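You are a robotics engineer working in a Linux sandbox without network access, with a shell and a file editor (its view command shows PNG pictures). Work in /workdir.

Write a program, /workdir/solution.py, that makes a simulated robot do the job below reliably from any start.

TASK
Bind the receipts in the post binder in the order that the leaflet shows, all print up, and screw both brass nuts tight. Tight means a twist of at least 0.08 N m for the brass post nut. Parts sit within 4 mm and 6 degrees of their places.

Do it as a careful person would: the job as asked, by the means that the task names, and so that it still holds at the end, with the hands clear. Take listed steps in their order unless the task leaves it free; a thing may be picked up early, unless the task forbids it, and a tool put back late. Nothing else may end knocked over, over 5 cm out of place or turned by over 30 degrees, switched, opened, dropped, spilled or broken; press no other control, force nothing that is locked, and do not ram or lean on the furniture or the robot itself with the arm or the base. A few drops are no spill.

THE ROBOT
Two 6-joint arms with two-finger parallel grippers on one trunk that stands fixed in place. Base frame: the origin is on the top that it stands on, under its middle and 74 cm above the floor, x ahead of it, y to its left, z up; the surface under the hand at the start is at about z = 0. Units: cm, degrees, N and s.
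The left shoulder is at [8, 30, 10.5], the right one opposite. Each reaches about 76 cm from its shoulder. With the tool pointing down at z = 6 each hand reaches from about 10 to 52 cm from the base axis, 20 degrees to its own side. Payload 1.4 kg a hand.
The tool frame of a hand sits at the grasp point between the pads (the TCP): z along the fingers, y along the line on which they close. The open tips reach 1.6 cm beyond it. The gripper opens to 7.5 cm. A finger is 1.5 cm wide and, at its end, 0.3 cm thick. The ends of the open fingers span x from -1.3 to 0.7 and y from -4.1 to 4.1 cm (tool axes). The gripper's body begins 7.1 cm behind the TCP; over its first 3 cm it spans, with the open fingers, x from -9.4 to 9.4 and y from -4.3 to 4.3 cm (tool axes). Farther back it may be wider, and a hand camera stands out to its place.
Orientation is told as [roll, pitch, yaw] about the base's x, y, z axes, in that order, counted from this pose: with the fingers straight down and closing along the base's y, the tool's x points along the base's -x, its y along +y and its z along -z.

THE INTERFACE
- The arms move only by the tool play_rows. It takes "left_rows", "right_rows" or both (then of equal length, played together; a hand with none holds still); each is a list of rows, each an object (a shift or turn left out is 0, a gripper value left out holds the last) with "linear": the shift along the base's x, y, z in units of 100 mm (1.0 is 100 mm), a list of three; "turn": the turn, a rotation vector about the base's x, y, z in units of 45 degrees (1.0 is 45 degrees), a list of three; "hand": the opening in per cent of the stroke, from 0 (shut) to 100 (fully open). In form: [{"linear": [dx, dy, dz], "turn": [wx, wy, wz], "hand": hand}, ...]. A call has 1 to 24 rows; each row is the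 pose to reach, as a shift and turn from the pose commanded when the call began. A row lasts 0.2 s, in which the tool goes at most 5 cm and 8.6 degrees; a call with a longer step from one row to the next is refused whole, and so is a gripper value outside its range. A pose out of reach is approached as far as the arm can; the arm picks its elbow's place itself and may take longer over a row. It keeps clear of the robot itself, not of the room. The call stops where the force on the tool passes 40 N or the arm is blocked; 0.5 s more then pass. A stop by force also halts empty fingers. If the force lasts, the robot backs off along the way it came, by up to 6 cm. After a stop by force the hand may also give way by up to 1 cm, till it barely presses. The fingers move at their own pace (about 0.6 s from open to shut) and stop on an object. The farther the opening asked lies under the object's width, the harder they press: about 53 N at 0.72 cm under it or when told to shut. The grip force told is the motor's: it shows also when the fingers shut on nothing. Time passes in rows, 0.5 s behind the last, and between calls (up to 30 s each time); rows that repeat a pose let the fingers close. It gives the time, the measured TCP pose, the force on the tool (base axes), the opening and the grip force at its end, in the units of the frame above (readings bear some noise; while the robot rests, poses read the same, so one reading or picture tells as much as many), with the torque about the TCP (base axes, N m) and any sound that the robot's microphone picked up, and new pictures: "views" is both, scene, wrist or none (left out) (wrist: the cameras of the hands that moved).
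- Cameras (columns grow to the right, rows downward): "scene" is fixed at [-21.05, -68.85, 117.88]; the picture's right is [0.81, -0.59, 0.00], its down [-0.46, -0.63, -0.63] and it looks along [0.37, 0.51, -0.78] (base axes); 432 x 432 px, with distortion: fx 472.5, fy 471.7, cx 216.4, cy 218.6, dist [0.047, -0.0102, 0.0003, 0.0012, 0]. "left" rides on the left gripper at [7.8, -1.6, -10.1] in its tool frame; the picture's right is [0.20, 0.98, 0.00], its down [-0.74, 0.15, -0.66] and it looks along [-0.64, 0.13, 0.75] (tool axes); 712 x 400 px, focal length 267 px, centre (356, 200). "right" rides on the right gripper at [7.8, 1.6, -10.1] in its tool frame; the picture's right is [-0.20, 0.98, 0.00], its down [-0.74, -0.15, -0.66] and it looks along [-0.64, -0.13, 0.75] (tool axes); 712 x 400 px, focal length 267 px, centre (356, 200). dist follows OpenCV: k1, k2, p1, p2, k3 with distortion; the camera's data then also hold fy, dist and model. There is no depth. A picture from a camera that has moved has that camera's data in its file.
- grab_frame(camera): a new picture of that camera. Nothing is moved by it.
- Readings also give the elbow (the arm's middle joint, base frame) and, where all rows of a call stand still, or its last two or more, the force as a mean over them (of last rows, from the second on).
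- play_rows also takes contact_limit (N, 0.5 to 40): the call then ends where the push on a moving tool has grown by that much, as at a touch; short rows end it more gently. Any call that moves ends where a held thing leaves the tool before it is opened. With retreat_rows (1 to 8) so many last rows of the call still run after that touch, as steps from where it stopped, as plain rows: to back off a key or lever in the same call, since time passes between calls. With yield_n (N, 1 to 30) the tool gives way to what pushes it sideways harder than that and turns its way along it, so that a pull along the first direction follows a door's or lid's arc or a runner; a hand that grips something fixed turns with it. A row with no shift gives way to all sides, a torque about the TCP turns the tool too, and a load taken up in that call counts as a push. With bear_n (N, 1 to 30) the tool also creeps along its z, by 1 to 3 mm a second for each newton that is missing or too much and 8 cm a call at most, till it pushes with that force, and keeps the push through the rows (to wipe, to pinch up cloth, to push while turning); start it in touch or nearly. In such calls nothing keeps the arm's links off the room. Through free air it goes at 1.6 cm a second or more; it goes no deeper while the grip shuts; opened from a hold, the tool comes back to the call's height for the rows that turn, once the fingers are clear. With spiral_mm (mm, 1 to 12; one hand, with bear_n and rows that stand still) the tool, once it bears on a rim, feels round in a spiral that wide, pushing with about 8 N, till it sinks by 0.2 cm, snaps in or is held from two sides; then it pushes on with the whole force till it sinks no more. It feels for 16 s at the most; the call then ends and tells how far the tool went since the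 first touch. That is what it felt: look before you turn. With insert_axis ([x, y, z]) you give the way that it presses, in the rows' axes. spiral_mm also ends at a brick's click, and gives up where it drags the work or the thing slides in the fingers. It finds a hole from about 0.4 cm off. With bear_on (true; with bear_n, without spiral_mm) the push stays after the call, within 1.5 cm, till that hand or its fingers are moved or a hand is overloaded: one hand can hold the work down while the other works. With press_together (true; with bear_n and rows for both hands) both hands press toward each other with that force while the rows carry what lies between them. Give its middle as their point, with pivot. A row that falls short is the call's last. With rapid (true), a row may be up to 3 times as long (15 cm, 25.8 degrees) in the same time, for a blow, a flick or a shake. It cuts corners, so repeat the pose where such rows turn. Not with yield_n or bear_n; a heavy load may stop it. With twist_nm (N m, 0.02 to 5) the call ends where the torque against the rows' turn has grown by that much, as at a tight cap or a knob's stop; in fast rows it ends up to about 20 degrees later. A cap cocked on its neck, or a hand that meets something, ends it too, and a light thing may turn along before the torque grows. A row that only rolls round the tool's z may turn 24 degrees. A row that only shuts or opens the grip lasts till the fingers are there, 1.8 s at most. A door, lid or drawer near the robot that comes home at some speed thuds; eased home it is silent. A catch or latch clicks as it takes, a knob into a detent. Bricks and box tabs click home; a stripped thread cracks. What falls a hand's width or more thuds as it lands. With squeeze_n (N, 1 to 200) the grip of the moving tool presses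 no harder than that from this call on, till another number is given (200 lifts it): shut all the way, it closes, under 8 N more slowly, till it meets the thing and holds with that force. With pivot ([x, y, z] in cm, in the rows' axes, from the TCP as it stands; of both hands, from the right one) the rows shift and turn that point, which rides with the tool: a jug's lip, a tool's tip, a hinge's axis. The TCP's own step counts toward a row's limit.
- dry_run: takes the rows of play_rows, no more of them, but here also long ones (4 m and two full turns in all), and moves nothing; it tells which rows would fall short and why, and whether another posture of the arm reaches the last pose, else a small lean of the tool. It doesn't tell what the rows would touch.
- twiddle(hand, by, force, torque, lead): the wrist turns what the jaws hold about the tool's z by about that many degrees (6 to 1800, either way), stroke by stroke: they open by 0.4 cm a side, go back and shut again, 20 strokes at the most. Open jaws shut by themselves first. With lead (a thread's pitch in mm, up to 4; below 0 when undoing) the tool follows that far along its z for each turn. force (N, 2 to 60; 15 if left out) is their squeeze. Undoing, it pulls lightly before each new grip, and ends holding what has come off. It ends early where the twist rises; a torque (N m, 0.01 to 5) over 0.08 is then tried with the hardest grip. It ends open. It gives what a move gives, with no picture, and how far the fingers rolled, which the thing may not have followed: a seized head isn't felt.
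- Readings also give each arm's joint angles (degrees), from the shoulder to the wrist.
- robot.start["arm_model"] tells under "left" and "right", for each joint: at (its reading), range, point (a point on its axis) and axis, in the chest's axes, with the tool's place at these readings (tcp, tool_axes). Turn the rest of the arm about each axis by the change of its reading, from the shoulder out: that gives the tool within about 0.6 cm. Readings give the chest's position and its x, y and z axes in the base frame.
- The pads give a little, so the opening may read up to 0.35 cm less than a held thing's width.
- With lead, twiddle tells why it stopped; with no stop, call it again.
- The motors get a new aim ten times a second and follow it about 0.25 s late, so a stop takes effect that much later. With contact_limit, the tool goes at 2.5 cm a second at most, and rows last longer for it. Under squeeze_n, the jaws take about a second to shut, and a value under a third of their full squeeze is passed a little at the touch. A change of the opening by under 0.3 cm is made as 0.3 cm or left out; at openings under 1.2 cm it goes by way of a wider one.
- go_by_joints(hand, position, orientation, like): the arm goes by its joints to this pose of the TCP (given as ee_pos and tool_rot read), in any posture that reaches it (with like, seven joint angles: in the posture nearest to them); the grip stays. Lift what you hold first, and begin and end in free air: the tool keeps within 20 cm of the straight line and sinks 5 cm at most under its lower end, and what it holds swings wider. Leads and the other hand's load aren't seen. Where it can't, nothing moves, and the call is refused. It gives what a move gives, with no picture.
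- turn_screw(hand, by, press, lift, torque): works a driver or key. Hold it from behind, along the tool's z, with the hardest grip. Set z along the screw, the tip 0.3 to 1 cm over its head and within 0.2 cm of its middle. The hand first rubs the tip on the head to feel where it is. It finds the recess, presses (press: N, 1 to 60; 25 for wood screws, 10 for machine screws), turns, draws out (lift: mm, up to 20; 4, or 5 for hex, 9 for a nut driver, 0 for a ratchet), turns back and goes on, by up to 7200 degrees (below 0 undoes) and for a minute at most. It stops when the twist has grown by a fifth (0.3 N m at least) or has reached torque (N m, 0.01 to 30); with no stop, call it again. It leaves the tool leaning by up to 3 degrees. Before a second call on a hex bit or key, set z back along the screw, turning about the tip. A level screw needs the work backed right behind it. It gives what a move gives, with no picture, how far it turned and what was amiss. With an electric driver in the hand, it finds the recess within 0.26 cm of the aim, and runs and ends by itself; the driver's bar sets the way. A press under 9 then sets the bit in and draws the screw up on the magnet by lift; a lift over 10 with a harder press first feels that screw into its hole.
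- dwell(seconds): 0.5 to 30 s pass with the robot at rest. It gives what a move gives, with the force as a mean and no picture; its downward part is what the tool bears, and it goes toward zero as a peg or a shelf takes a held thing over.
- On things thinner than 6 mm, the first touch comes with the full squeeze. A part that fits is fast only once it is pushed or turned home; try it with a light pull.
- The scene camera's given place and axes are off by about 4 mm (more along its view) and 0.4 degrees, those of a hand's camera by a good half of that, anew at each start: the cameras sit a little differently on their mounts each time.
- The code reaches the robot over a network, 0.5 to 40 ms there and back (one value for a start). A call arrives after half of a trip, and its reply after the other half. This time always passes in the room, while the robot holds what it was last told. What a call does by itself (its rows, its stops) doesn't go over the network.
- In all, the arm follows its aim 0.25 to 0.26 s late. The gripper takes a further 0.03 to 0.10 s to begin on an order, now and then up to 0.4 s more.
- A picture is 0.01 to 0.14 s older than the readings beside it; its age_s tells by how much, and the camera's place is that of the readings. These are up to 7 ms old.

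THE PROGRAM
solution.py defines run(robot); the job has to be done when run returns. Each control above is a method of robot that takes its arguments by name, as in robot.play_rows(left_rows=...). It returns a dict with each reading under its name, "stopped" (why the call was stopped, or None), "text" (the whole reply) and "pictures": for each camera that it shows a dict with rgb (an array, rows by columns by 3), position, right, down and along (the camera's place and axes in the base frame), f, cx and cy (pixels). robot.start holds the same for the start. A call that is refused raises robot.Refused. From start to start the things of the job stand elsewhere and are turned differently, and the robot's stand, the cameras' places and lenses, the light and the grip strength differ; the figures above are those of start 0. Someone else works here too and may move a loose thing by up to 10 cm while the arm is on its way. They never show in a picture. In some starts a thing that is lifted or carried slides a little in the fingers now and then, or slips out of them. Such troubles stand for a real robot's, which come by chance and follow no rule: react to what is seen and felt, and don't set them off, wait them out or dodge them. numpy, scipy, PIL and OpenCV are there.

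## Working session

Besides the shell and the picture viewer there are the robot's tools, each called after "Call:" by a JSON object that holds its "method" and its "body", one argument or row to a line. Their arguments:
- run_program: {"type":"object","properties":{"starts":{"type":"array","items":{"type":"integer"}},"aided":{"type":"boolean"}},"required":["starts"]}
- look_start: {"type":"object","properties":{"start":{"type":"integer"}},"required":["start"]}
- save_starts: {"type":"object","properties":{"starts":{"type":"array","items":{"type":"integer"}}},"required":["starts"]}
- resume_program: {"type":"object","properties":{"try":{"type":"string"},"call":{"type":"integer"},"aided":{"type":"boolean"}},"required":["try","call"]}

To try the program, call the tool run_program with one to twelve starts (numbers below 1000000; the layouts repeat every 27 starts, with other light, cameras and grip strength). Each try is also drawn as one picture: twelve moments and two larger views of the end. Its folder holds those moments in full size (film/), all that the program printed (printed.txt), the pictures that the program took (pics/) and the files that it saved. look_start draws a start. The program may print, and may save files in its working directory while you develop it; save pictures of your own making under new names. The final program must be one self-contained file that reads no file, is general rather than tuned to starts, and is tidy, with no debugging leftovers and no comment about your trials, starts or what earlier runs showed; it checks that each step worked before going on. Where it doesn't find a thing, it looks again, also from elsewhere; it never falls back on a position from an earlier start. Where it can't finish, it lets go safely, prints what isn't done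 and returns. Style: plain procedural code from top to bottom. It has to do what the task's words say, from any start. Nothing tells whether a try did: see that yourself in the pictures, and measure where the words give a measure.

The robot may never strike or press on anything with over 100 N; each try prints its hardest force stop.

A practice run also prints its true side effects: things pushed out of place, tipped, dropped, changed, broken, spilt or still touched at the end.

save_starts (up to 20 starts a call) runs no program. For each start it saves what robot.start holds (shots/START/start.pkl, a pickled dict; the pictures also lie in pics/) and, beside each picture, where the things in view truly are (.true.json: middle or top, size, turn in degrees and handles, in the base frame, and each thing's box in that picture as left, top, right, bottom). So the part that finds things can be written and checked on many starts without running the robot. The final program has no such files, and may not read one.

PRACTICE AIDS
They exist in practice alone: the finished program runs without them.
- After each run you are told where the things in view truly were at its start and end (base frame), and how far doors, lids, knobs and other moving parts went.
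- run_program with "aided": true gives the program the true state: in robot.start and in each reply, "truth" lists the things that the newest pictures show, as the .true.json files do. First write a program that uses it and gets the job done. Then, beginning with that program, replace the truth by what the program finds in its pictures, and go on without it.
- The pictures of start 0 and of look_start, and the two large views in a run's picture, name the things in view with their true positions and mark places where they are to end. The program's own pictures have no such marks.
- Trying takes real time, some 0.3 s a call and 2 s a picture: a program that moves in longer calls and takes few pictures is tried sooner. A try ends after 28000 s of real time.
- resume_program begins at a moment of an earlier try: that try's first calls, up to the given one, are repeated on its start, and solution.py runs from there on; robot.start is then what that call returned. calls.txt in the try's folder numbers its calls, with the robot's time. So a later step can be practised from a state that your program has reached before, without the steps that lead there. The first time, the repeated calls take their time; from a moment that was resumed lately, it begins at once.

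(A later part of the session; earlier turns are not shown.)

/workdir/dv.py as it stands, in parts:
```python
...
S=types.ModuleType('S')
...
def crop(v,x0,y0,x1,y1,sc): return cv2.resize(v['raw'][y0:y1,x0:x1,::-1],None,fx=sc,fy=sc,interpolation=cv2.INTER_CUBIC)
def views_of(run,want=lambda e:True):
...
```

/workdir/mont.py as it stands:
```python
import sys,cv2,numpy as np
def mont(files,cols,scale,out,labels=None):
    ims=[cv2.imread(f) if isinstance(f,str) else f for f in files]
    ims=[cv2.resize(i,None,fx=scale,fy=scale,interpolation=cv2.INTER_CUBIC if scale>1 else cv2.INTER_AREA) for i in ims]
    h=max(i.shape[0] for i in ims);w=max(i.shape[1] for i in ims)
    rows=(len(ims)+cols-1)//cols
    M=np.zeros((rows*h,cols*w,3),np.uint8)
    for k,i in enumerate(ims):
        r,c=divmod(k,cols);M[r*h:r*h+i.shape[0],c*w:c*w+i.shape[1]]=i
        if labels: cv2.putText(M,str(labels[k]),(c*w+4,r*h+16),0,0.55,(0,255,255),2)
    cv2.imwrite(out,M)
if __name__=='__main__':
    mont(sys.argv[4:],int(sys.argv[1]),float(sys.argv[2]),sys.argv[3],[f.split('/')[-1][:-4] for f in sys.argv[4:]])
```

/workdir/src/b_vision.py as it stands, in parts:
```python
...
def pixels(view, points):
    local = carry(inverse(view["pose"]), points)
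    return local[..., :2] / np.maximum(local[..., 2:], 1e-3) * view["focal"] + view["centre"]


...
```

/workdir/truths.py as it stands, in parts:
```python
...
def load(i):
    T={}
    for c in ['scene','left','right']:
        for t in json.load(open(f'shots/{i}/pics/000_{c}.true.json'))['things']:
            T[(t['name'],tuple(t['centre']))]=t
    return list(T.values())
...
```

Call:
{"method": "run_program", "body": {
  "starts": [291,282,292,314,308,297,320,322,301,303,307,310],
  "aided": true
}}

```text
start 291: the program ran to its end; ended at 1690 s after 742 calls; force stops 0; side effects: none; picture: runs/036_start291/film.png
truly, at the start (base frame, cm): green tab card middle [20.9, 6.5, 1.4], turned -12.0 degrees; green banded receipt bundle middle [46.2, -46.5, 0.5], turned 0.0 degrees; orange tab card middle [47.2, 1.8, 1.4], turned 0.0 degrees; orange banded receipt bundle middle [19.7, -42.6, 0.5], turned 152.0 degrees; blue tab card middle [17.4, -10.3, 1.4], turned -12.0 degrees; blue banded receipt bundle middle [43.4, -58.7, 0.5], turned 53.0 degrees; red tab card middle [47.2, -6.8, 1.4], turned 0.0 degrees; red banded receipt bundle middle [19.2, -29.4, 0.5], turned 168.0 degrees; yellow tab card middle [19.1, -1.9, 1.4], turned -12.0 degrees; yellow banded receipt bundle middle [18.7, -60.8, 0.5], turned 32.0 degrees; binder front cover middle [46.5, 10.4, 1.6], turned 0.0 degrees; steel clamp strip middle [48.0, -30.0, 1.6], turned -74.0 degrees; brass post nut middle [55.7, -55.9, 0.7], turned 108.0 degrees; brass post nut middle [44.5, -19.8, 0.7], turned 60.0 degrees; small stamp wheel middle [45.0, 30.5, 1.5], turned -70.0 degrees; small blue stamp middle [30.5, 33.5, 2.9], turned -90.0 degrees
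truly, at the end (base frame, cm): green tab card middle [32.5, -22.7, 0.8], turned -90.0 degrees; green banded receipt bundle middle [32.3, -22.0, 1.3], turned -90.0 degrees; orange tab card middle [32.4, -22.7, 1.9], turned -90.0 degrees; orange banded receipt bundle middle [32.4, -22.0, 2.4], turned -91.0 degrees; blue tab card middle [32.4, -22.6, 3.0], turned -90.0 degrees; blue banded receipt bundle middle [32.4, -21.9, 3.5], turned -90.0 degrees; red tab card middle [32.5, -22.6, 4.0], turned -90.0 degrees; red banded receipt bundle middle [32.3, -21.9, 4.6], turned -90.0 degrees; yellow tab card middle [32.4, -22.6, 5.1], turned -90.0 degrees; yellow banded receipt bundle middle [32.4, -21.8, 5.7], turned -90.0 degrees; binder front cover middle [32.4, -21.9, 6.4], turned -90.0 degrees; steel clamp strip middle [34.1, -21.9, 6.9], turned 90.0 degrees; brass post nut middle [34.1, -17.9, 8.0], turned 152.0 degrees; brass post nut middle [34.1, -25.9, 8.0], turned 48.0 degrees; small blue stamp middle [30.5, 33.5, 2.9], turned -90.0 degrees; small black stamp middle [23.0, 26.5, 2.9], turned -83.0 degrees
orange card - it went down beside the posts
yellow bundle - the binder is not to be seen
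The receipts are bound and both nuts are tight.

start 282: the program ran to its end; ended at 1527 s after 673 calls; force stops 0; side effects: none; picture: runs/036_start282/film.png
truly, at the start (base frame, cm): green tab card middle [22.2, 33.1, 1.4], turned 6.0 degrees; green banded receipt bundle middle [43.5, -30.9, 0.5], turned 118.0 degrees; orange tab card middle [47.2, 21.8, 1.4], turned 0.0 degrees; orange banded receipt bundle middle [25.6, -24.0, 0.5], turned -99.0 degrees; blue tab card middle [23.9, 16.0, 1.4], turned 6.0 degrees; blue banded receipt bundle middle [28.0, -40.5, 0.5], turned -91.0 degrees; red tab card middle [47.2, 13.2, 1.4], turned 0.0 degrees; red banded receipt bundle middle [18.1, -6.7, 0.5], turned -54.0 degrees; yellow tab card middle [23.1, 24.5, 1.4], turned 6.0 degrees; yellow banded receipt bundle middle [45.2, -13.7, 0.5], turned -25.0 degrees; binder front cover middle [46.5, 30.4, 1.6], turned 0.0 degrees; steel clamp strip middle [44.2, -1.0, 1.6], turned -65.0 degrees; brass post nut middle [43.2, -45.3, 0.7], turned 165.0 degrees; brass post nut middle [34.7, -35.0, 0.7], turned 76.0 degrees; card rest middle [46.5, 21.8, 0.7], turned -90.0 degrees; card rest middle [22.4, 24.5, 0.7], turned -84.0 degrees
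truly, at the end (base frame, cm): green tab card middle [32.3, -2.6, 0.8], turned -91.0 degrees; orange banded receipt bundle middle [32.3, -2.0, 2.4], turned -91.0 degrees; blue tab card middle [32.3, -2.6, 3.0], turned -91.0 degrees; blue banded receipt bundle middle [32.3, -2.0, 3.5], turned -91.0 degrees; red tab card middle [32.3, -2.6, 4.0], turned -91.0 degrees; red banded receipt bundle middle [32.3, -2.0, 4.6], turned -92.0 degrees; yellow tab card middle [32.3, -2.7, 5.1], turned -91.0 degrees; yellow banded receipt bundle middle [32.3, -2.0, 5.7], turned -91.0 degrees; binder front cover middle [32.3, -1.9, 6.4], turned -91.0 degrees; steel clamp strip middle [34.0, -2.0, 6.9], turned -91.0 degrees; brass post nut middle [34.0, -6.0, 8.0], turned -26.0 degrees; brass post nut middle [34.1, 2.0, 8.0], turned 119.0 degrees; small black stamp middle [23.0, 46.5, 2.9], turned -83.0 degrees; small orange stamp middle [23.0, 53.5, 2.9], turned -90.0 degrees; small red stamp middle [30.5, 46.5, 2.9], turned -83.0 degrees; small blue stamp middle [30.5, 53.5, 2.9], turned -90.0 degrees
The receipts are bound and both nuts are tight.

start 292: the program ran to its end; ended at 1649 s after 714 calls; force stops 0; side effects: none; picture: runs/036_start292/film.png
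truly, at the start (base frame, cm): green tab card middle [28.4, 37.6, 1.4], turned -30.0 degrees; green banded receipt bundle middle [43.8, -21.7, 0.5], turned 137.0 degrees; orange tab card middle [47.7, 34.6, 1.4], turned -6.0 degrees; orange banded receipt bundle middle [25.5, -15.9, 0.5], turned 32.0 degrees; blue tab card middle [19.7, 22.7, 1.4], turned -30.0 degrees; blue banded receipt bundle middle [23.0, -35.4, 0.5], turned 100.0 degrees; red tab card middle [46.9, 26.0, 1.4], turned -6.0 degrees; red banded receipt bundle middle [17.2, -1.2, 0.5], turned 0.0 degrees; yellow tab card middle [24.0, 30.2, 1.4], turned -30.0 degrees; yellow banded receipt bundle middle [44.5, -3.9, 0.5], turned -153.0 degrees; binder front cover middle [47.9, 43.2, 1.6], turned -6.0 degrees; steel clamp strip middle [46.2, 10.6, 1.6], turned -79.0 degrees; brass post nut middle [58.9, -25.9, 0.7], turned 6.0 degrees; brass post nut middle [43.1, -35.5, 0.7], turned 80.0 degrees; card rest middle [47.0, 34.6, 0.7], turned -96.0 degrees; card rest middle [23.4, 30.5, 0.7], turned -120.0 degrees
truly, at the end (base frame, cm): green tab card middle [32.2, 7.3, 0.8], turned -91.0 degrees; green banded receipt bundle middle [32.3, 8.0, 1.3], turned -92.0 degrees; orange tab card middle [32.2, 7.3, 1.9], turned -91.0 degrees; orange banded receipt bundle middle [32.2, 8.1, 2.4], turned -92.0 degrees; blue tab card middle [32.2, 7.4, 3.0], turned -92.0 degrees; blue banded receipt bundle middle [32.3, 7.9, 3.5], turned -92.0 degrees; red tab card middle [32.2, 7.4, 4.0], turned -92.0 degrees; red banded receipt bundle middle [32.2, 8.1, 4.6], turned -92.0 degrees; yellow tab card middle [32.2, 7.3, 5.1], turned -92.0 degrees; yellow banded receipt bundle middle [32.2, 8.1, 5.7], turned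 -92.0 degrees; binder front cover middle [32.2, 8.0, 6.4], turned -92.0 degrees; steel clamp strip middle [33.9, 8.0, 6.9], turned -92.0 degrees; brass post nut middle [33.8, 3.9, 8.0], turned 56.0 degrees; brass post nut middle [34.1, 11.9, 8.0], turned 163.0 degrees; small black stamp middle [23.0, 56.5, 2.9], turned -83.0 degrees; black gear middle [25.5, -53.0, 1.0], turned -90.0 degrees
The receipts are bound and both nuts are tight.

start 314: the program ran to its end; ended at 1503 s after 674 calls; force stops 0; side effects: none; picture: runs/036_start314/film.png
truly, at the start (base frame, cm): green tab card middle [15.0, 68.5, 1.4], turned 17.0 degrees; green banded receipt bundle middle [18.6, 39.2, 0.5], turned -170.0 degrees; orange tab card middle [46.8, 62.3, 1.4], turned 1.0 degrees; orange banded receipt bundle middle [19.6, 14.5, 0.5], turned 178.0 degrees; blue tab card middle [20.0, 52.1, 1.4], turned 17.0 degrees; blue banded receipt bundle middle [28.2, -0.2, 0.5], turned 24.0 degrees; red tab card middle [47.0, 53.7, 1.4], turned 1.0 degrees; red banded receipt bundle middle [18.8, 30.0, 0.5], turned -8.0 degrees; yellow tab card middle [17.5, 60.3, 1.4], turned 17.0 degrees; yellow banded receipt bundle middle [42.9, 21.0, 0.5], turned -170.0 degrees; binder front cover middle [45.9, 70.8, 1.6], turned 1.0 degrees; steel clamp strip middle [43.5, 41.6, 1.6], turned -98.0 degrees; brass post nut middle [42.4, 13.8, 0.7], turned 30.0 degrees; brass post nut middle [53.1, -1.5, 0.7], turned 66.0 degrees; card rest middle [16.8, 60.1, 0.7], turned -73.0 degrees; blue gear middle [33.5, -23.0, 0.9], turned -90.0 degrees
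truly, at the end (base frame, cm): green tab card middle [32.4, 36.9, 0.8], turned -92.0 degrees; green banded receipt bundle middle [32.5, 37.6, 1.3], turned -92.0 degrees; orange tab card middle [32.5, 36.9, 1.9], turned -92.0 degrees; orange banded receipt bundle middle [32.3, 37.6, 2.4], turned -92.0 degrees; blue tab card middle [32.5, 36.9, 3.0], turned -92.0 degrees; blue banded receipt bundle middle [32.5, 37.6, 3.5], turned -92.0 degrees; red tab card middle [32.4, 37.0, 4.0], turned -91.0 degrees; red banded receipt bundle middle [32.4, 37.6, 4.6], turned -91.0 degrees; yellow tab card middle [32.4, 37.0, 5.1], turned -92.0 degrees; yellow banded receipt bundle middle [32.4, 37.7, 5.7], turned -92.0 degrees; binder front cover middle [32.5, 37.7, 6.4], turned -91.0 degrees; steel clamp strip middle [34.1, 37.6, 6.9], turned -91.0 degrees; brass post nut middle [34.0, 33.6, 8.0], turned 57.0 degrees; brass post nut middle [34.2, 41.6, 8.0], turned 138.0 degrees; black gear middle [25.5, -23.0, 1.0], turned -90.0 degrees; blue gear middle [33.5, -23.0, 0.9], turned -90.0 degrees
The receipts are bound and both nuts are tight.

start 308: the program ran to its end; ended at 1497 s after 644 calls; force stops 0; side effects: none; picture: runs/036_start308/film.png
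truly, at the start (base frame, cm): green tab card middle [15.4, 65.0, 1.4], turned 12.0 degrees; green banded receipt bundle middle [44.4, 18.1, 0.5], turned -138.0 degrees; orange tab card middle [47.8, 64.4, 1.4], turned -9.0 degrees; orange banded receipt bundle middle [28.1, 14.7, 0.5], turned 0.0 degrees; blue tab card middle [19.1, 48.2, 1.4], turned 12.0 degrees; blue banded receipt bundle middle [59.7, -4.3, 0.5], turned 79.0 degrees; red tab card middle [46.4, 55.9, 1.4], turned -9.0 degrees; red banded receipt bundle middle [20.3, 26.8, 0.5], turned -11.0 degrees; yellow tab card middle [17.2, 56.6, 1.4], turned 12.0 degrees; yellow banded receipt bundle middle [29.5, 6.3, 0.5], turned -4.0 degrees; binder front cover middle [48.5, 73.0, 1.6], turned -9.0 degrees; steel clamp strip middle [48.2, 37.4, 1.6], turned -114.0 degrees; brass post nut middle [43.4, -1.4, 0.7], turned -142.0 degrees; blue gear middle [33.5, -23.0, 0.9], turned -90.0 degrees; binder back board middle [32.5, 37.4, 4.1], turned -90.0 degrees; bar rest middle [48.2, 37.4, 0.7], turned -114.0 degrees
truly, at the end (base frame, cm): green tab card middle [32.2, 37.1, 0.8], turned -92.0 degrees; green banded receipt bundle middle [32.2, 37.8, 1.3], turned -92.0 degrees; orange tab card middle [32.2, 37.1, 1.9], turned -92.0 degrees; orange banded receipt bundle middle [32.3, 37.9, 2.4], turned -91.0 degrees; blue tab card middle [32.3, 37.3, 3.0], turned -91.0 degrees; blue banded receipt bundle middle [32.2, 37.9, 3.5], turned -92.0 degrees; red tab card middle [32.2, 37.2, 4.0], turned -92.0 degrees; red banded receipt bundle middle [32.2, 37.9, 4.6], turned -92.0 degrees; yellow tab card middle [32.3, 37.1, 5.1], turned -91.0 degrees; yellow banded receipt bundle middle [32.3, 38.0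, 5.7], turned -92.0 degrees; binder front cover middle [32.3, 37.8, 6.4], turned -92.0 degrees; steel clamp strip middle [33.9, 37.9, 6.9], turned -92.0 degrees; brass post nut middle [34.1, 41.9, 8.0], turned 8.0 degrees; brass post nut middle [33.9, 33.9, 8.0], turned 6.0 degrees; black gear middle [25.5, -23.0, 1.0], turned -90.0 degrees; card rest middle [16.5, 56.4, 0.7], turned -78.0 degrees
The receipts are bound and both nuts are tight.

start 297: the program ran to its end; ended at 1560 s after 681 calls; force stops 0; side effects: none; picture: runs/036_start297/film.png
truly, at the start (base frame, cm): green tab card middle [24.2, 39.5, 1.4], turned 9.0 degrees; green banded receipt bundle middle [39.1, -38.7, 0.5], turned 35.0 degrees; orange tab card middle [47.6, 31.4, 1.4], turned -11.0 degrees; orange banded receipt bundle middle [22.5, -25.1, 0.5], turned 23.0 degrees; blue tab card middle [26.8, 22.5, 1.4], turned 9.0 degrees; blue banded receipt bundle middle [61.9, -27.4, 0.5], turned 103.0 degrees; red tab card middle [46.0, 23.0, 1.4], turned -11.0 degrees; red banded receipt bundle middle [17.6, 0.3, 0.5], turned -56.0 degrees; yellow tab card middle [25.5, 31.0, 1.4], turned 9.0 degrees; yellow banded receipt bundle middle [41.6, -14.4, 0.5], turned 10.0 degrees; binder front cover middle [48.5, 40.0, 1.6], turned -11.0 degrees; steel clamp strip middle [49.0, -3.0, 1.6], turned -117.0 degrees; brass post nut middle [45.6, -24.4, 0.7], turned -151.0 degrees; brass post nut middle [37.8, -26.4, 0.7], turned -145.0 degrees; card rest middle [46.9, 31.6, 0.7], turned -101.0 degrees; card rest middle [24.8, 30.9, 0.7], turned -81.0 degrees
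truly, at the end (base frame, cm): green tab card middle [32.2, 2.5, 0.8], turned -95.0 degrees; green banded receipt bundle middle [32.3, 3.1, 1.3], turned -95.0 degrees; orange banded receipt bundle middle [32.3, 3.2, 2.4], turned -95.0 degrees; blue tab card middle [32.2, 2.5, 3.0], turned -95.0 degrees; blue banded receipt bundle middle [32.3, 3.1, 3.5], turned -96.0 degrees; red tab card middle [32.2, 2.5, 4.0], turned -95.0 degrees; red banded receipt bundle middle [32.3, 3.2, 4.6], turned -95.0 degrees; yellow tab card middle [32.3, 2.5, 5.1], turned -95.0 degrees; yellow banded receipt bundle middle [32.3, 3.2, 5.7], turned -95.0 degrees; binder front cover middle [32.3, 3.2, 6.4], turned -95.0 degrees; steel clamp strip middle [34.0, 2.9, 6.9], turned -95.0 degrees; brass post nut middle [33.6, -1.0, 8.0], turned -9.0 degrees; brass post nut middle [34.4, 7.0, 8.0], turned 53.0 degrees; small black stamp middle [23.0, 51.5, 2.9], turned -83.0 degrees; small orange stamp middle [23.0, 58.5, 2.9], turned -90.0 degrees; small red stamp middle [30.5, 51.5, 2.9], turned -83.0 degrees
The receipts are bound and both nuts are tight.

start 320: the program ran to its end; ended at 1540 s after 656 calls; force stops 0; side effects: none; picture: runs/036_start320/film.png
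truly, at the start (base frame, cm): green tab card middle [16.9, 11.6, 1.4], turned 10.0 degrees; green banded receipt bundle middle [54.0, -64.3, 0.5], turned 140.0 degrees; orange tab card middle [47.1, 2.7, 1.4], turned -1.0 degrees; orange banded receipt bundle middle [26.6, -43.5, 0.5], turned 7.0 degrees; blue tab card middle [19.9, -5.3, 1.4], turned 10.0 degrees; blue banded receipt bundle middle [35.3, -57.0, 0.5], turned -12.0 degrees; red tab card middle [46.9, -5.9, 1.4], turned -1.0 degrees; red banded receipt bundle middle [16.3, -21.5, 0.5], turned 7.0 degrees; yellow tab card middle [18.4, 3.2, 1.4], turned 10.0 degrees; yellow banded receipt bundle middle [44.4, -40.9, 0.5], turned -61.0 degrees; binder front cover middle [46.5, 11.3, 1.6], turned -1.0 degrees; steel clamp strip middle [49.3, -23.6, 1.6], turned -92.0 degrees; brass post nut middle [7.7, -53.6, 0.7], turned -84.0 degrees; brass post nut middle [46.0, -53.6, 0.7], turned -131.0 degrees; small stamp wheel middle [45.0, 30.5, 1.5], turned -70.0 degrees; small blue stamp middle [30.5, 33.5, 2.9], turned -90.0 degrees
truly, at the end (base frame, cm): green banded receipt bundle middle [31.4, -21.3, 1.3], turned -95.0 degrees; orange tab card middle [31.4, -21.9, 1.9], turned -96.0 degrees; orange banded receipt bundle middle [31.4, -21.3, 2.4], turned -95.0 degrees; blue banded receipt bundle middle [31.5, -21.2, 3.5], turned -95.0 degrees; red tab card middle [31.4, -21.9, 4.0], turned -95.0 degrees; red banded receipt bundle middle [31.5, -21.2, 4.6], turned -95.0 degrees; yellow tab card middle [31.5, -22.0, 5.1], turned -96.0 degrees; yellow banded receipt bundle middle [31.5, -21.2, 5.7], turned -95.0 degrees; binder front cover middle [31.5, -21.3, 6.4], turned -96.0 degrees; steel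 clamp strip middle [33.1, -21.5, 6.9], turned 85.0 degrees; brass post nut middle [32.8, -25.4, 8.0], turned 1.0 degrees; brass post nut middle [33.5, -17.5, 8.0], turned -178.0 degrees; small orange stamp middle [23.0, 33.5, 2.9], turned -90.0 degrees; small blue stamp middle [30.5, 33.5, 2.9], turned -90.0 degrees; small green stamp middle [23.0, 40.5, 2.9], turned -97.0 degrees; small yellow stamp middle [30.5, 40.5, 2.9], turned -97.0 degrees
green bundle - a move was stopped
second nut - it is not to be seen on its post
The receipts are bound and both nuts are tight.

start 322: the program ran to its end; ended at 1532 s after 678 calls; force stops 0; side effects: none; picture: runs/036_start322/film.png
truly, at the start (base frame, cm): green tab card middle [20.1, 41.6, 1.4], turned -3.0 degrees; green banded receipt bundle middle [41.9, -27.3, 0.5], turned -91.0 degrees; orange tab card middle [47.2, 36.8, 1.4], turned 0.0 degrees; orange banded receipt bundle middle [19.7, -20.7, 0.5], turned -5.0 degrees; blue tab card middle [19.0, 24.5, 1.4], turned -3.0 degrees; blue banded receipt bundle middle [56.8, -25.2, 0.5], turned 42.0 degrees; red tab card middle [47.2, 28.2, 1.4], turned 0.0 degrees; red banded receipt bundle middle [18.2, -3.9, 0.5], turned -5.0 degrees; yellow tab card middle [19.6, 33.1, 1.4], turned -3.0 degrees; yellow banded receipt bundle middle [44.7, -9.4, 0.5], turned -94.0 degrees; binder front cover middle [46.5, 45.4, 1.6], turned 0.0 degrees; steel clamp strip middle [48.0, 8.4, 1.6], turned -92.0 degrees; brass post nut middle [38.9, 6.9, 0.7], turned -153.0 degrees; brass post nut middle [37.0, -7.1, 0.7], turned 14.0 degrees; card rest middle [46.5, 36.8, 0.7], turned -90.0 degrees; binder back board middle [32.5, 12.4, 4.1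], turned -90.0 degrees
truly, at the end (base frame, cm): green tab card middle [32.8, 12.2, 0.8], turned -93.0 degrees; green banded receipt bundle middle [32.7, 12.9, 1.3], turned -93.0 degrees; orange tab card middle [32.7, 12.3, 1.9], turned -93.0 degrees; orange banded receipt bundle middle [32.6, 12.9, 2.4], turned -93.0 degrees; blue tab card middle [32.6, 12.1, 3.0], turned -93.0 degrees; blue banded receipt bundle middle [32.7, 13.0, 3.5], turned -93.0 degrees; red tab card middle [32.6, 12.1, 4.0], turned -93.0 degrees; red banded receipt bundle middle [32.7, 13.0, 4.6], turned -93.0 degrees; yellow tab card middle [32.7, 12.2, 5.1], turned -92.0 degrees; yellow banded receipt bundle middle [32.7, 12.9, 5.7], turned -93.0 degrees; binder front cover middle [32.7, 12.9, 6.4], turned -93.0 degrees; steel clamp strip middle [34.4, 12.8, 6.9], turned 87.0 degrees; brass post nut middle [34.6, 16.8, 8.0], turned -165.0 degrees; brass post nut middle [34.2, 8.8, 8.0], turned 2.0 degrees; black gear middle [25.5, -48.0, 1.0], turned -90.0 degrees; blue gear middle [33.5, -48.0, 0.9], turned -90.0 degrees
red bundle - a move was stopped
The receipts are bound and both nuts are tight.

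start 301: the program ran to its end; ended at 1463 s after 635 calls; force stops 0; side effects: none; picture: runs/036_start301/film.png
truly, at the start (base frame, cm): green tab card middle [25.5, 22.0, 1.4], turned -8.0 degrees; green banded receipt bundle middle [41.2, -57.6, 0.5], turned -161.0 degrees; orange tab card middle [47.2, 14.2, 1.4], turned -1.0 degrees; orange banded receipt bundle middle [27.7, -37.0, 0.5], turned 11.0 degrees; blue tab card middle [23.1, 4.9, 1.4], turned -8.0 degrees; blue banded receipt bundle middle [16.6, -46.1, 0.5], turned 177.0 degrees; red tab card middle [47.0, 5.6, 1.4], turned -1.0 degrees; red banded receipt bundle middle [16.4, -14.7, 0.5], turned 128.0 degrees; yellow tab card middle [24.3, 13.5, 1.4], turned -8.0 degrees; yellow banded receipt bundle middle [47.2, -26.6, 0.5], turned -61.0 degrees; binder front cover middle [46.6, 22.8, 1.6], turned -1.0 degrees; steel clamp strip middle [41.3, -10.1, 1.6], turned -62.0 degrees; brass post nut middle [51.1, -41.7, 0.7], turned 21.0 degrees; brass post nut middle [37.7, -37.3, 0.7], turned 175.0 degrees; small red stamp middle [30.5, 36.5, 2.9], turned -83.0 degrees; small stamp wheel middle [45.0, 40.5, 1.5], turned -70.0 degrees
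truly, at the end (base frame, cm): yellow banded receipt bundle middle [32.3, -11.9, 5.7], turned -89.0 degrees; binder front cover middle [32.3, -11.9, 6.4], turned -90.0 degrees; steel clamp strip middle [34.0, -11.9, 6.9], turned 90.0 degrees; brass post nut middle [34.0, -7.9, 8.0], turned -9.0 degrees; small orange stamp middle [23.0, 43.5, 2.9], turned -90.0 degrees; small red stamp middle [30.5, 36.5, 2.9], turned -83.0 degrees; small blue stamp middle [30.5, 43.5, 2.9], turned -90.0 degrees; small green stamp middle [23.0, 50.5, 2.9], turned -97.0 degrees; small yellow stamp middle [30.5, 50.5, 2.9], turned -97.0 degrees; black top knob middle [22.0, 60.0, 1.5], turned 90.0 degrees; small stamp wheel middle [45.0, 40.5, 1.5], turned -70.0 degrees; card rest middle [23.6, 13.6, 0.7], turned -98.0 degrees; carousel foot middle [33.5, 64.0, 10.4], turned -90.0 degrees; black gear middle [25.5, -73.0, 1.0], turned -90.0 degrees; blue gear middle [33.5, -73.0, 0.9], turned -90.0 degrees; short wooden sleeve middle [49.0, 59.0, 2.3], turned 90.0 degrees
yellow bundle - it is not where it was
The receipts are bound and both nuts are tight.

start 303: the program ran to its end; ended at 1564 s after 665 calls; force stops 0; side effects: none; picture: runs/036_start303/film.png
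truly, at the start (base frame, cm): green tab card middle [29.1, 51.7, 1.4], turned -6.0 degrees; green banded receipt bundle middle [38.5, -18.3, 0.5], turned -9.0 degrees; orange tab card middle [47.1, 43.2, 1.4], turned 0.0 degrees; orange banded receipt bundle middle [53.9, -8.7, 0.5], turned -175.0 degrees; blue tab card middle [27.3, 34.6, 1.4], turned -6.0 degrees; blue banded receipt bundle middle [11.8, -11.8, 0.5], turned 100.0 degrees; red tab card middle [47.0, 34.6, 1.4], turned 0.0 degrees; red banded receipt bundle middle [14.0, 4.6, 0.5], turned 114.0 degrees; yellow tab card middle [28.2, 43.2, 1.4], turned -6.0 degrees; yellow banded receipt bundle middle [44.7, 3.6, 0.5], turned -176.0 degrees; binder front cover middle [46.4, 51.8, 1.6], turned 0.0 degrees; steel clamp strip middle [41.7, 14.3, 1.6], turned -72.0 degrees; brass post nut middle [59.1, -15.9, 0.7], turned -170.0 degrees; brass post nut middle [30.5, -5.5, 0.7], turned -70.0 degrees; binder back board middle [32.5, 17.4, 4.1], turned -90.0 degrees; bar rest middle [41.7, 14.3, 0.7], turned -72.0 degrees
truly, at the end (base frame, cm): green tab card middle [32.5, 17.1, 0.8], turned -91.0 degrees; green banded receipt bundle middle [32.5, 17.7, 1.3], turned -91.0 degrees; orange tab card middle [32.6, 17.1, 1.9], turned -91.0 degrees; orange banded receipt bundle middle [32.5, 17.7, 2.4], turned -92.0 degrees; blue tab card middle [32.5, 17.0, 3.0], turned -92.0 degrees; blue banded receipt bundle middle [32.5, 17.8, 3.5], turned -91.0 degrees; red tab card middle [32.5, 17.1, 4.0], turned -91.0 degrees; red banded receipt bundle middle [32.6, 17.7, 4.6], turned -91.0 degrees; yellow tab card middle [32.6, 17.0, 5.1], turned -91.0 degrees; yellow banded receipt bundle middle [32.6,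 17.8, 5.7], turned -91.0 degrees; binder front cover middle [32.6, 17.8, 6.4], turned -91.0 degrees; steel clamp strip middle [34.2, 17.8, 6.9], turned -91.0 degrees; brass post nut middle [34.2, 13.7, 8.0], turned -145.0 degrees; brass post nut middle [34.3, 21.7, 8.0], turned -123.0 degrees; black gear middle [25.5, -43.0, 1.0], turned -90.0 degrees; blue gear middle [33.5, -43.0, 0.9], turned -90.0 degrees
red bundle - it is not to be seen in the fingers
yellow bundle - it is not to be seen in the fingers
The receipts are bound and both nuts are tight.

start 307: the program ran to its end; ended at 1741 s after 810 calls; force stops 0; side effects: none; picture: runs/036_start307/film.png
truly, at the start (base frame, cm): green tab card middle [22.6, 42.3, 1.4], turned 11.0 degrees; green banded receipt bundle middle [41.0, -20.0, 0.5], turned -38.0 degrees; orange tab card middle [46.5, 32.5, 1.4], turned 3.0 degrees; orange banded receipt bundle middle [20.5, 10.2, 0.5], turned -48.0 degrees; blue tab card middle [25.8, 25.4, 1.4], turned 11.0 degrees; blue banded receipt bundle middle [45.0, -35.6, 0.5], turned -132.0 degrees; red tab card middle [47.0, 23.9, 1.4], turned 3.0 degrees; red banded receipt bundle middle [14.9, -16.9, 0.5], turned 156.0 degrees; yellow tab card middle [24.2, 33.8, 1.4], turned 11.0 degrees; yellow banded receipt bundle middle [45.8, -6.4, 0.5], turned 6.0 degrees; binder front cover middle [45.3, 41.0, 1.6], turned 3.0 degrees; steel clamp strip middle [45.8, 8.9, 1.6], turned -72.0 degrees; brass post nut middle [27.0, -9.5, 0.7], turned 58.0 degrees; card rest middle [45.8, 32.4, 0.7], turned -87.0 degrees; card rest middle [23.6, 33.7, 0.7], turned -79.0 degrees; bar rest middle [45.8, 8.9, 0.7], turned -72.0 degrees
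truly, at the end (base frame, cm): green banded receipt bundle middle [32.3, 8.2, 1.3], turned -90.0 degrees; orange banded receipt bundle middle [32.3, 8.2, 2.4], turned -90.0 degrees; blue tab card middle [32.4, 7.4, 3.0], turned -89.0 degrees; blue banded receipt bundle middle [32.5, 8.0, 3.5], turned -90.0 degrees; red tab card middle [32.4, 7.5, 4.0], turned -90.0 degrees; red banded receipt bundle middle [32.4, 8.2, 4.6], turned -90.0 degrees; yellow tab card middle [32.4, 7.4, 5.1], turned -90.0 degrees; yellow banded receipt bundle middle [32.5, 8.2, 5.7], turned -90.0 degrees; binder front cover middle [32.4, 8.2, 6.4], turned -90.0 degrees; steel clamp strip middle [34.1, 8.1, 6.9], turned -90.0 degrees; brass post nut middle [34.1, 12.1, 8.0], turned -8.0 degrees; small black stamp middle [23.0, 56.5, 2.9], turned -83.0 degrees; black gear middle [25.5, -53.0, 1.0], turned -90.0 degrees; card rest middle [23.5, 33.7, 0.7], turned -79.0 degrees; small red stamp middle [30.5, 56.5, 2.9], turned -83.0 degrees; small orange stamp middle [23.0, 63.5, 2.9], turned -90.0 degrees
second nut - the second nut is not to be found
second nut - the second nut is not to be found
second nut - the second nut is not to be found
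Not done: second nut is not on the posts

start 310: the program ran to its end; ended at 1595 s after 704 calls; force stops 0; side effects: none; picture: runs/036_start310/film.png
truly, at the start (base frame, cm): green tab card middle [20.6, 40.5, 1.4], turned 19.0 degrees; green banded receipt bundle middle [55.4, -19.6, 0.5], turned 2.0 degrees; orange tab card middle [47.2, 31.8, 1.4], turned 0.0 degrees; orange banded receipt bundle middle [22.5, -12.2, 0.5], turned 28.0 degrees; blue tab card middle [26.2, 24.2, 1.4], turned 19.0 degrees; blue banded receipt bundle middle [32.8, -28.8, 0.5], turned -29.0 degrees; red tab card middle [47.2, 23.2, 1.4], turned 0.0 degrees; red banded receipt bundle middle [17.1, 10.1, 0.5], turned 10.0 degrees; yellow tab card middle [23.4, 32.3, 1.4], turned 19.0 degrees; yellow banded receipt bundle middle [42.3, -7.3, 0.5], turned 1.0 degrees; binder front cover middle [46.5, 40.4, 1.6], turned 0.0 degrees; steel clamp strip middle [46.3, 3.2, 1.6], turned -102.0 degrees; brass post nut middle [39.2, 10.8, 0.7], turned -137.0 degrees; brass post nut middle [55.7, -28.8, 0.7], turned -140.0 degrees; card rest middle [46.5, 31.8, 0.7], turned -90.0 degrees; card rest middle [22.7, 32.1, 0.7], turned -71.0 degrees
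truly, at the end (base frame, cm): green tab card middle [32.8, 7.2, 0.8], turned -96.0 degrees; green banded receipt bundle middle [32.9, 7.9, 1.3], turned -96.0 degrees; orange tab card middle [32.9, 7.2, 1.9], turned -96.0 degrees; orange banded receipt bundle middle [33.0, 7.9, 2.4], turned -96.0 degrees; blue tab card middle [32.9, 7.1, 3.0], turned -96.0 degrees; blue banded receipt bundle middle [33.0, 7.9, 3.5], turned -96.0 degrees; red tab card middle [33.0, 7.2, 4.0], turned -96.0 degrees; red banded receipt bundle middle [33.0, 7.9, 4.6], turned -96.0 degrees; yellow tab card middle [32.9, 7.3, 5.1], turned -96.0 degrees; yellow banded receipt bundle middle [32.9, 8.0, 5.7], turned -96.0 degrees; binder front cover middle [33.0, 7.9, 6.4], turned -96.0 degrees; steel clamp strip middle [34.6, 7.8, 6.9], turned 84.0 degrees; brass post nut middle [35.1, 11.7, 8.0], turned 113.0 degrees; brass post nut middle [34.3, 3.7, 8.0], turned 131.0 degrees; small black stamp middle [23.0, 56.5, 2.9], turned -83.0 degrees; black gear middle [25.5, -53.0, 1.0], turned -90.0 degrees
yellow bundle - another grip is needed
second nut - another grip is needed
second nut - it is not where it was
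The receipts are bound and both nuts are tight.
```

```bash
cd /workdir; python3 -c "
import json
for t in json.load(open('runs/036_start307/layout.json')): print(t['name'],t['centre'])
" | head -40; grep -n "TROUBLE\|!!" runs/036_*/notes.txt | cut -c1-220 | head -50; cat t74.py t69.py | head -60
```

```text
green tab card [22.6, 42.3, 1.4]
green banded receipt bundle [41.0, -20.0, 0.5]
orange tab card [46.5, 32.5, 1.4]
orange banded receipt bundle [20.5, 10.2, 0.5]
blue tab card [25.8, 25.4, 1.4]
blue banded receipt bundle [45.0, -35.6, 0.5]
red tab card [47.0, 23.9, 1.4]
red banded receipt bundle [14.9, -16.9, 0.5]
yellow tab card [24.2, 33.8, 1.4]
yellow banded receipt bundle [45.8, -6.4, 0.5]
binder front cover [45.3, 41.0, 1.6]
steel clamp strip [45.8, 8.9, 1.6]
brass post nut [27.0, -9.5, 0.7]
card rest [45.8, 32.4, 0.7]
bar rest [45.8, 8.9, 0.7]
binder back board [32.5, 7.4, 4.1]
black gear [25.5, -53.0, 1.0]
blue gear [33.5, -53.0, 0.9]
small black stamp [23.0, 56.5, 2.9]
small orange stamp [23.0, 63.5, 2.9]
brass post nut [59.6, -20.3, 0.7]
small stamp wheel [45.0, 60.5, 1.5]
small red stamp [30.5, 56.5, 2.9]
runs/036_start291/notes.txt:82:[126 259s] TROUBLE orange card it went down beside the posts
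runs/036_start291/notes.txt:413:[375 710s] TROUBLE yellow bundle the binder is not to be seen
runs/036_start301/notes.txt:212:[287 556s] TROUBLE yellow bundle it is not where it was
runs/036_start303/notes.txt:170:[274 570s] TROUBLE red bundle it is not to be seen in the fingers
runs/036_start303/notes.txt:218:[342 705s] TROUBLE yellow bundle it is not to be seen in the fingers
runs/036_start307/notes.txt:359:[624 1365s] TROUBLE second nut the second nut is not to be found
runs/036_start307/notes.txt:370:[715 1553s] TROUBLE second nut the second nut is not to be found
runs/036_start307/notes.txt:387:[807 1736s] TROUBLE second nut the second nut is not to be found
runs/036_start310/notes.txt:214:[311 608s] TROUBLE yellow bundle another grip is needed
runs/036_start310/notes.txt:345:[525 1133s] TROUBLE second nut another grip is needed
runs/036_start310/notes.txt:346:[531 1143s] TROUBLE second nut it is not where it was
runs/036_start320/notes.txt:44:[51 120s]    !! play_rows stopped in row 4 (right hand): the held thing left the tool; the commanded pose is now the measured one ['stopped in row 4 (right hand): the held thing left the to
runs/036_start320/notes.txt:45:[51 120s] TROUBLE green bundle a move was stopped
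runs/036_start320/notes.txt:382:[621 1472s] TROUBLE second nut it is not to be seen on its post
runs/036_start322/notes.txt:182:[265 528s]    !! play_rows stopped in row 6 (left hand): the held thing left the tool; the commanded pose is now the measured one ['heard: thud', 'stopped in row 6 (left hand): the held th
runs/036_start322/notes.txt:183:[265 528s] TROUBLE red bundle a move was stopped
from dv import *
ims=[]
for arg in sys.argv[1:]:
    run,ns=arg.split(':');ns=[int(x) for x in ns.split(',')]
    for v in views_of(run if '_' in run else '033_start'+run,lambda e:e['n'] in ns):
        im=cv2.resize(v['raw'][...,::-1],None,fx=.66,fy=.66,interpolation=cv2.INTER_AREA);cv2.putText(im,'%s %d %s'%(run[-3:],v['log']['n'],v['log']['tag']),(2,12),0,.5,(255,0,0));ims.append(im)
mont(ims,3,1,'v/a.png')
from dv import *
# crops around the true place of a thing: name run:n,n ...
name=(sys.argv+[""])[1];tn={'board':'binder back board','cover':'binder front cover','strip':'steel clamp strip'}.get(name,name.replace(' card',' tab card').replace(' bundle',' banded receipt bundle'))
def true_pose(t,kind):
    p=S.lying(*t['centre'][:2],t['foot_top_z'][1],t['yaw'])
    return p@S.shift(x=-0.7) if 'card' in kind else p
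if __name__=='__main__':
  ims=[]
  for arg in sys.argv[2:]:
    run,ns=arg.split(':');ns=[int(x) for x in ns.split(',')]
    for v in views_of(run if '_' in run else '033_start'+run,lambda e:e['n'] in ns):
        t=v['log']['truth'][tn];u=S.pixels(v,np.array(t['centre'],float));x0=int(np.clip(u[0]-130,0,452));y0=int(np.clip(u[1]-100,0,200))
        im=crop(v,x0,y0,x0+260,y0+200,1.3);cv2.putText(im,'%s %d %s'%(run[-3:],v['log']['n'],v['log']['tag']),(2,12),0,.5,(255,0,0));ims.append(im)
  mont(ims,4,1,'v/a.png')
```

View /workdir/runs/036_start307/film.png

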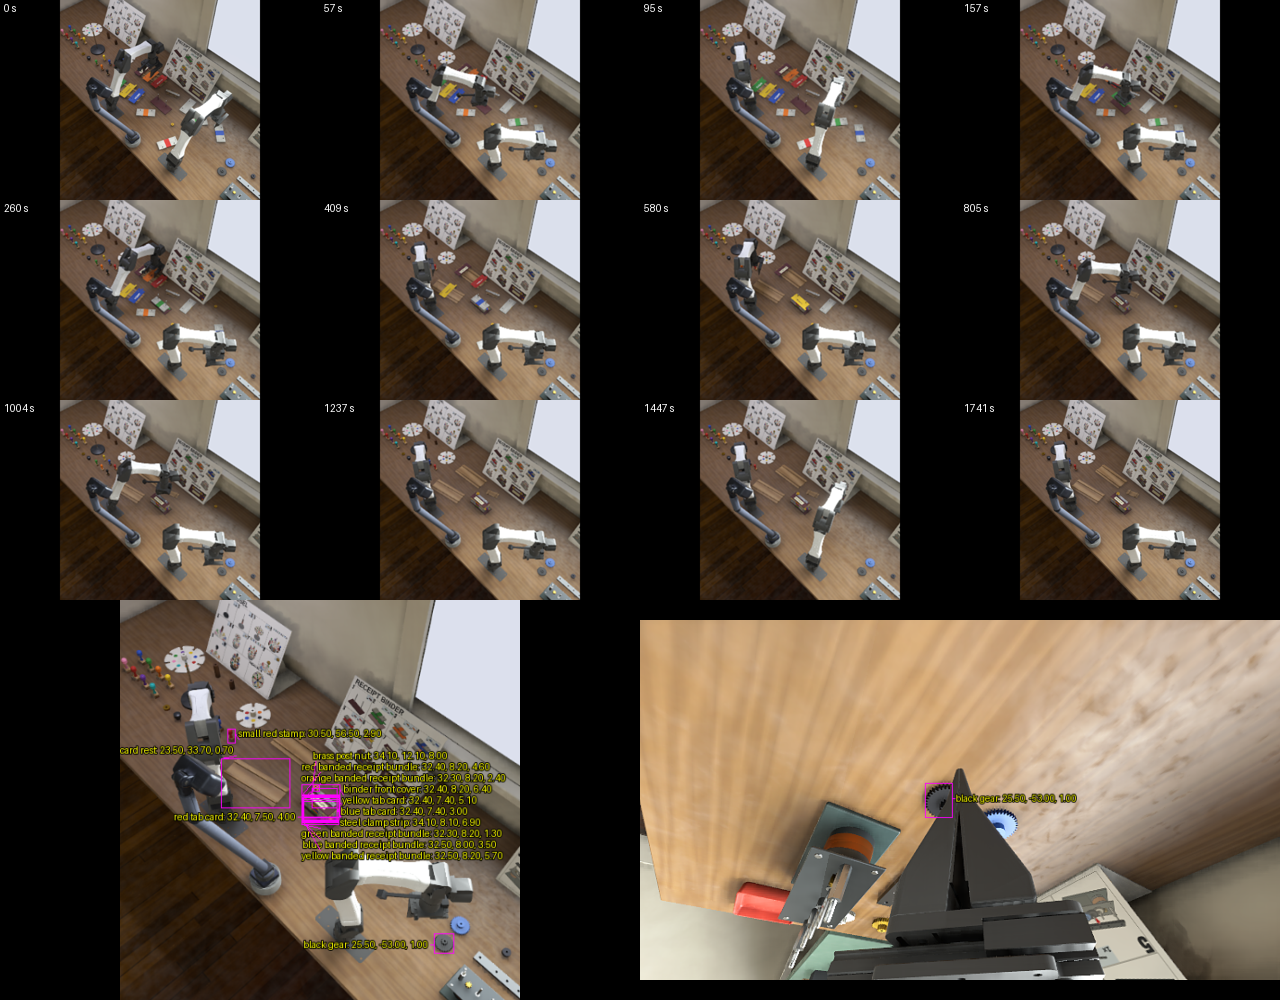

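```bash
cd /workdir && cat dv.py why.py | head -80; cat > t98.py <<'E'
from dv import *
run=sys.argv[1];P=np.array([float(x) for x in sys.argv[2].split(',')])
ims=[]
for v in views_of(run,lambda e:e['tag']=='look_at'):
    u=S.pixels(v,P)
    if 0<u[0]<712 and 0<u[1]<400 and np.linalg.norm(v['pose'][:3,3]-P)<34:
        x0=int(np.clip(u[0]-50,0,612));y0=int(np.clip(u[1]-40,0,320))
        im=crop(v,x0,y0,x0+100,y0+80,2);cv2.putText(im,'%d d%.0f c%.0f'%(v['log']['n'],np.linalg.norm(v['pose'][:3,3]-P),v['clear'][int(u[1]),int(u[0])]),(2,12),0,.5,(255,0,0));ims.append(im)
print(len(ims));mont(ims[:36],6,1,'v/a.png')
E
python3 t98.py 036_start307 59.6,-20.3,1.3
```

```text
import importlib.util,pickle,sys,glob,json,numpy as np,cv2,types,time,os
np.set_printoptions(precision=2,suppress=True,linewidth=200)
S=types.ModuleType('S')
exec(compile(''.join(open(f).read() for f in sorted(glob.glob('/workdir/src/[a-y]_*.py'))),'sol','exec'),S.__dict__)
S.note=lambda *a:None
from mont import mont
def dots(im,view,P,col=(255,255,0),sc=1,o=(0,0)):
    for u in S.pixels(view,P):
        if abs(u).max()<2000: cv2.circle(im,tuple(np.int32(((u-o+.5)*sc-.5)*8)),5,col,-1,cv2.LINE_AA,3)
def draw(im,view,shape,pose,col=(255,255,0),sc=1,o=(0,0)):
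    p,_=S.outline(shape,S.carry(S.inverse(pose),view['pose'][:3,3]),'both')
    if len(shape['holes']): p=np.vstack([p,S.hole_rims(shape)[0]])
    dots(im,view,S.carry(pose,p),col,sc,o)
def bgr(view): return np.uint8(np.clip(view['rgb'][...,::-1],0,255)).copy()
def crop(v,x0,y0,x1,y1,sc): return cv2.resize(v['raw'][y0:y1,x0:x1,::-1],None,fx=sc,fy=sc,interpolation=cv2.INTER_CUBIC)
def views_of(run,want=lambda e:True):
    d=glob.glob(f'/workdir/runs/{run}*')[0]
    L=pickle.load(open(d+'/log.pkl','rb'))
    fs=sorted((f for f in glob.glob(d+'/pics/*.png') if not os.path.basename(f).startswith('000')),key=lambda f:int(os.path.basename(f).split('_')[0]))
    S.start_arms(types.SimpleNamespace(start=pickle.load(open('/workdir/shots/0/start.pkl','rb'))))
    for e,f in zip(L,fs[len(fs)-len(L):] if len(fs)>=len(L) and len(L)%10 else fs):
        if not want(e): continue
        a=S.arms[e['hand']];a.update({k:e[k] for k in('q','offset','doubt','width','holds','grasped')})
        a['mount']=e.get('mount',a['mount']);S.things.clear();S.things.update(e['things']);S.bound[:]=e['bound']
        pic=json.load(open(f[:-4]+'.json'));pic['rgb']=cv2.imread(f)[...,::-1]
        v=S.make_view(e['hand'],pic);v['log']=e;v['raw']=pic['rgb'];v['file']=f
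        yield v
from dv import *
from lay import nm
# why.py RUN kind n n n : candidates and fit quality
run,kind=sys.argv[1:3];ns=[int(x) for x in sys.argv[3:]];ims=[]
for v in views_of(run,lambda e:e['n'] in ns):
    sh=S.SHAPES[kind];mid=v['pose'][:3,3]+22*v['pose'][:3,2];im=v['raw'][...,::-1].copy()
    for g in S.candidates(v,sh,S.lying_heights(kind)[0],mid,26,5):
        g=g[0] if isinstance(g,tuple) else g
        f=S.fit(v,sh,g,{"nut": [1, 1, 0.2, 1, 1, 0.1], "strip": [1, 1, 0.7, 1, 3, 5]}.get(kind,[1,1,1,4,4,5]));o=S.turned_round(sh,f['pose'])
        col=(S.shows_colour(v,sh,g),S.shows_colour(v,sh,f['pose'])) if sh['colour'] in S.HUES else ''
        print(v['log']['n'],g[:3,3],round(S.yaw_of(g)),'->',f['pose'][:3,3],S.turn_of(f['pose']),'ag %.2f seen %.2f marks %.2f %.2f'%(f['agree'],f['seen'],S.marks(v,kind,f['pose']),S.marks(v,kind,o)),col,S.spot(v,v['hue'],f['pose'],(0,-2,0),.3))
        draw(im,v,sh,f['pose'])
    ims.append(im)
mont(ims,2,1,'v/a.png')
12
```

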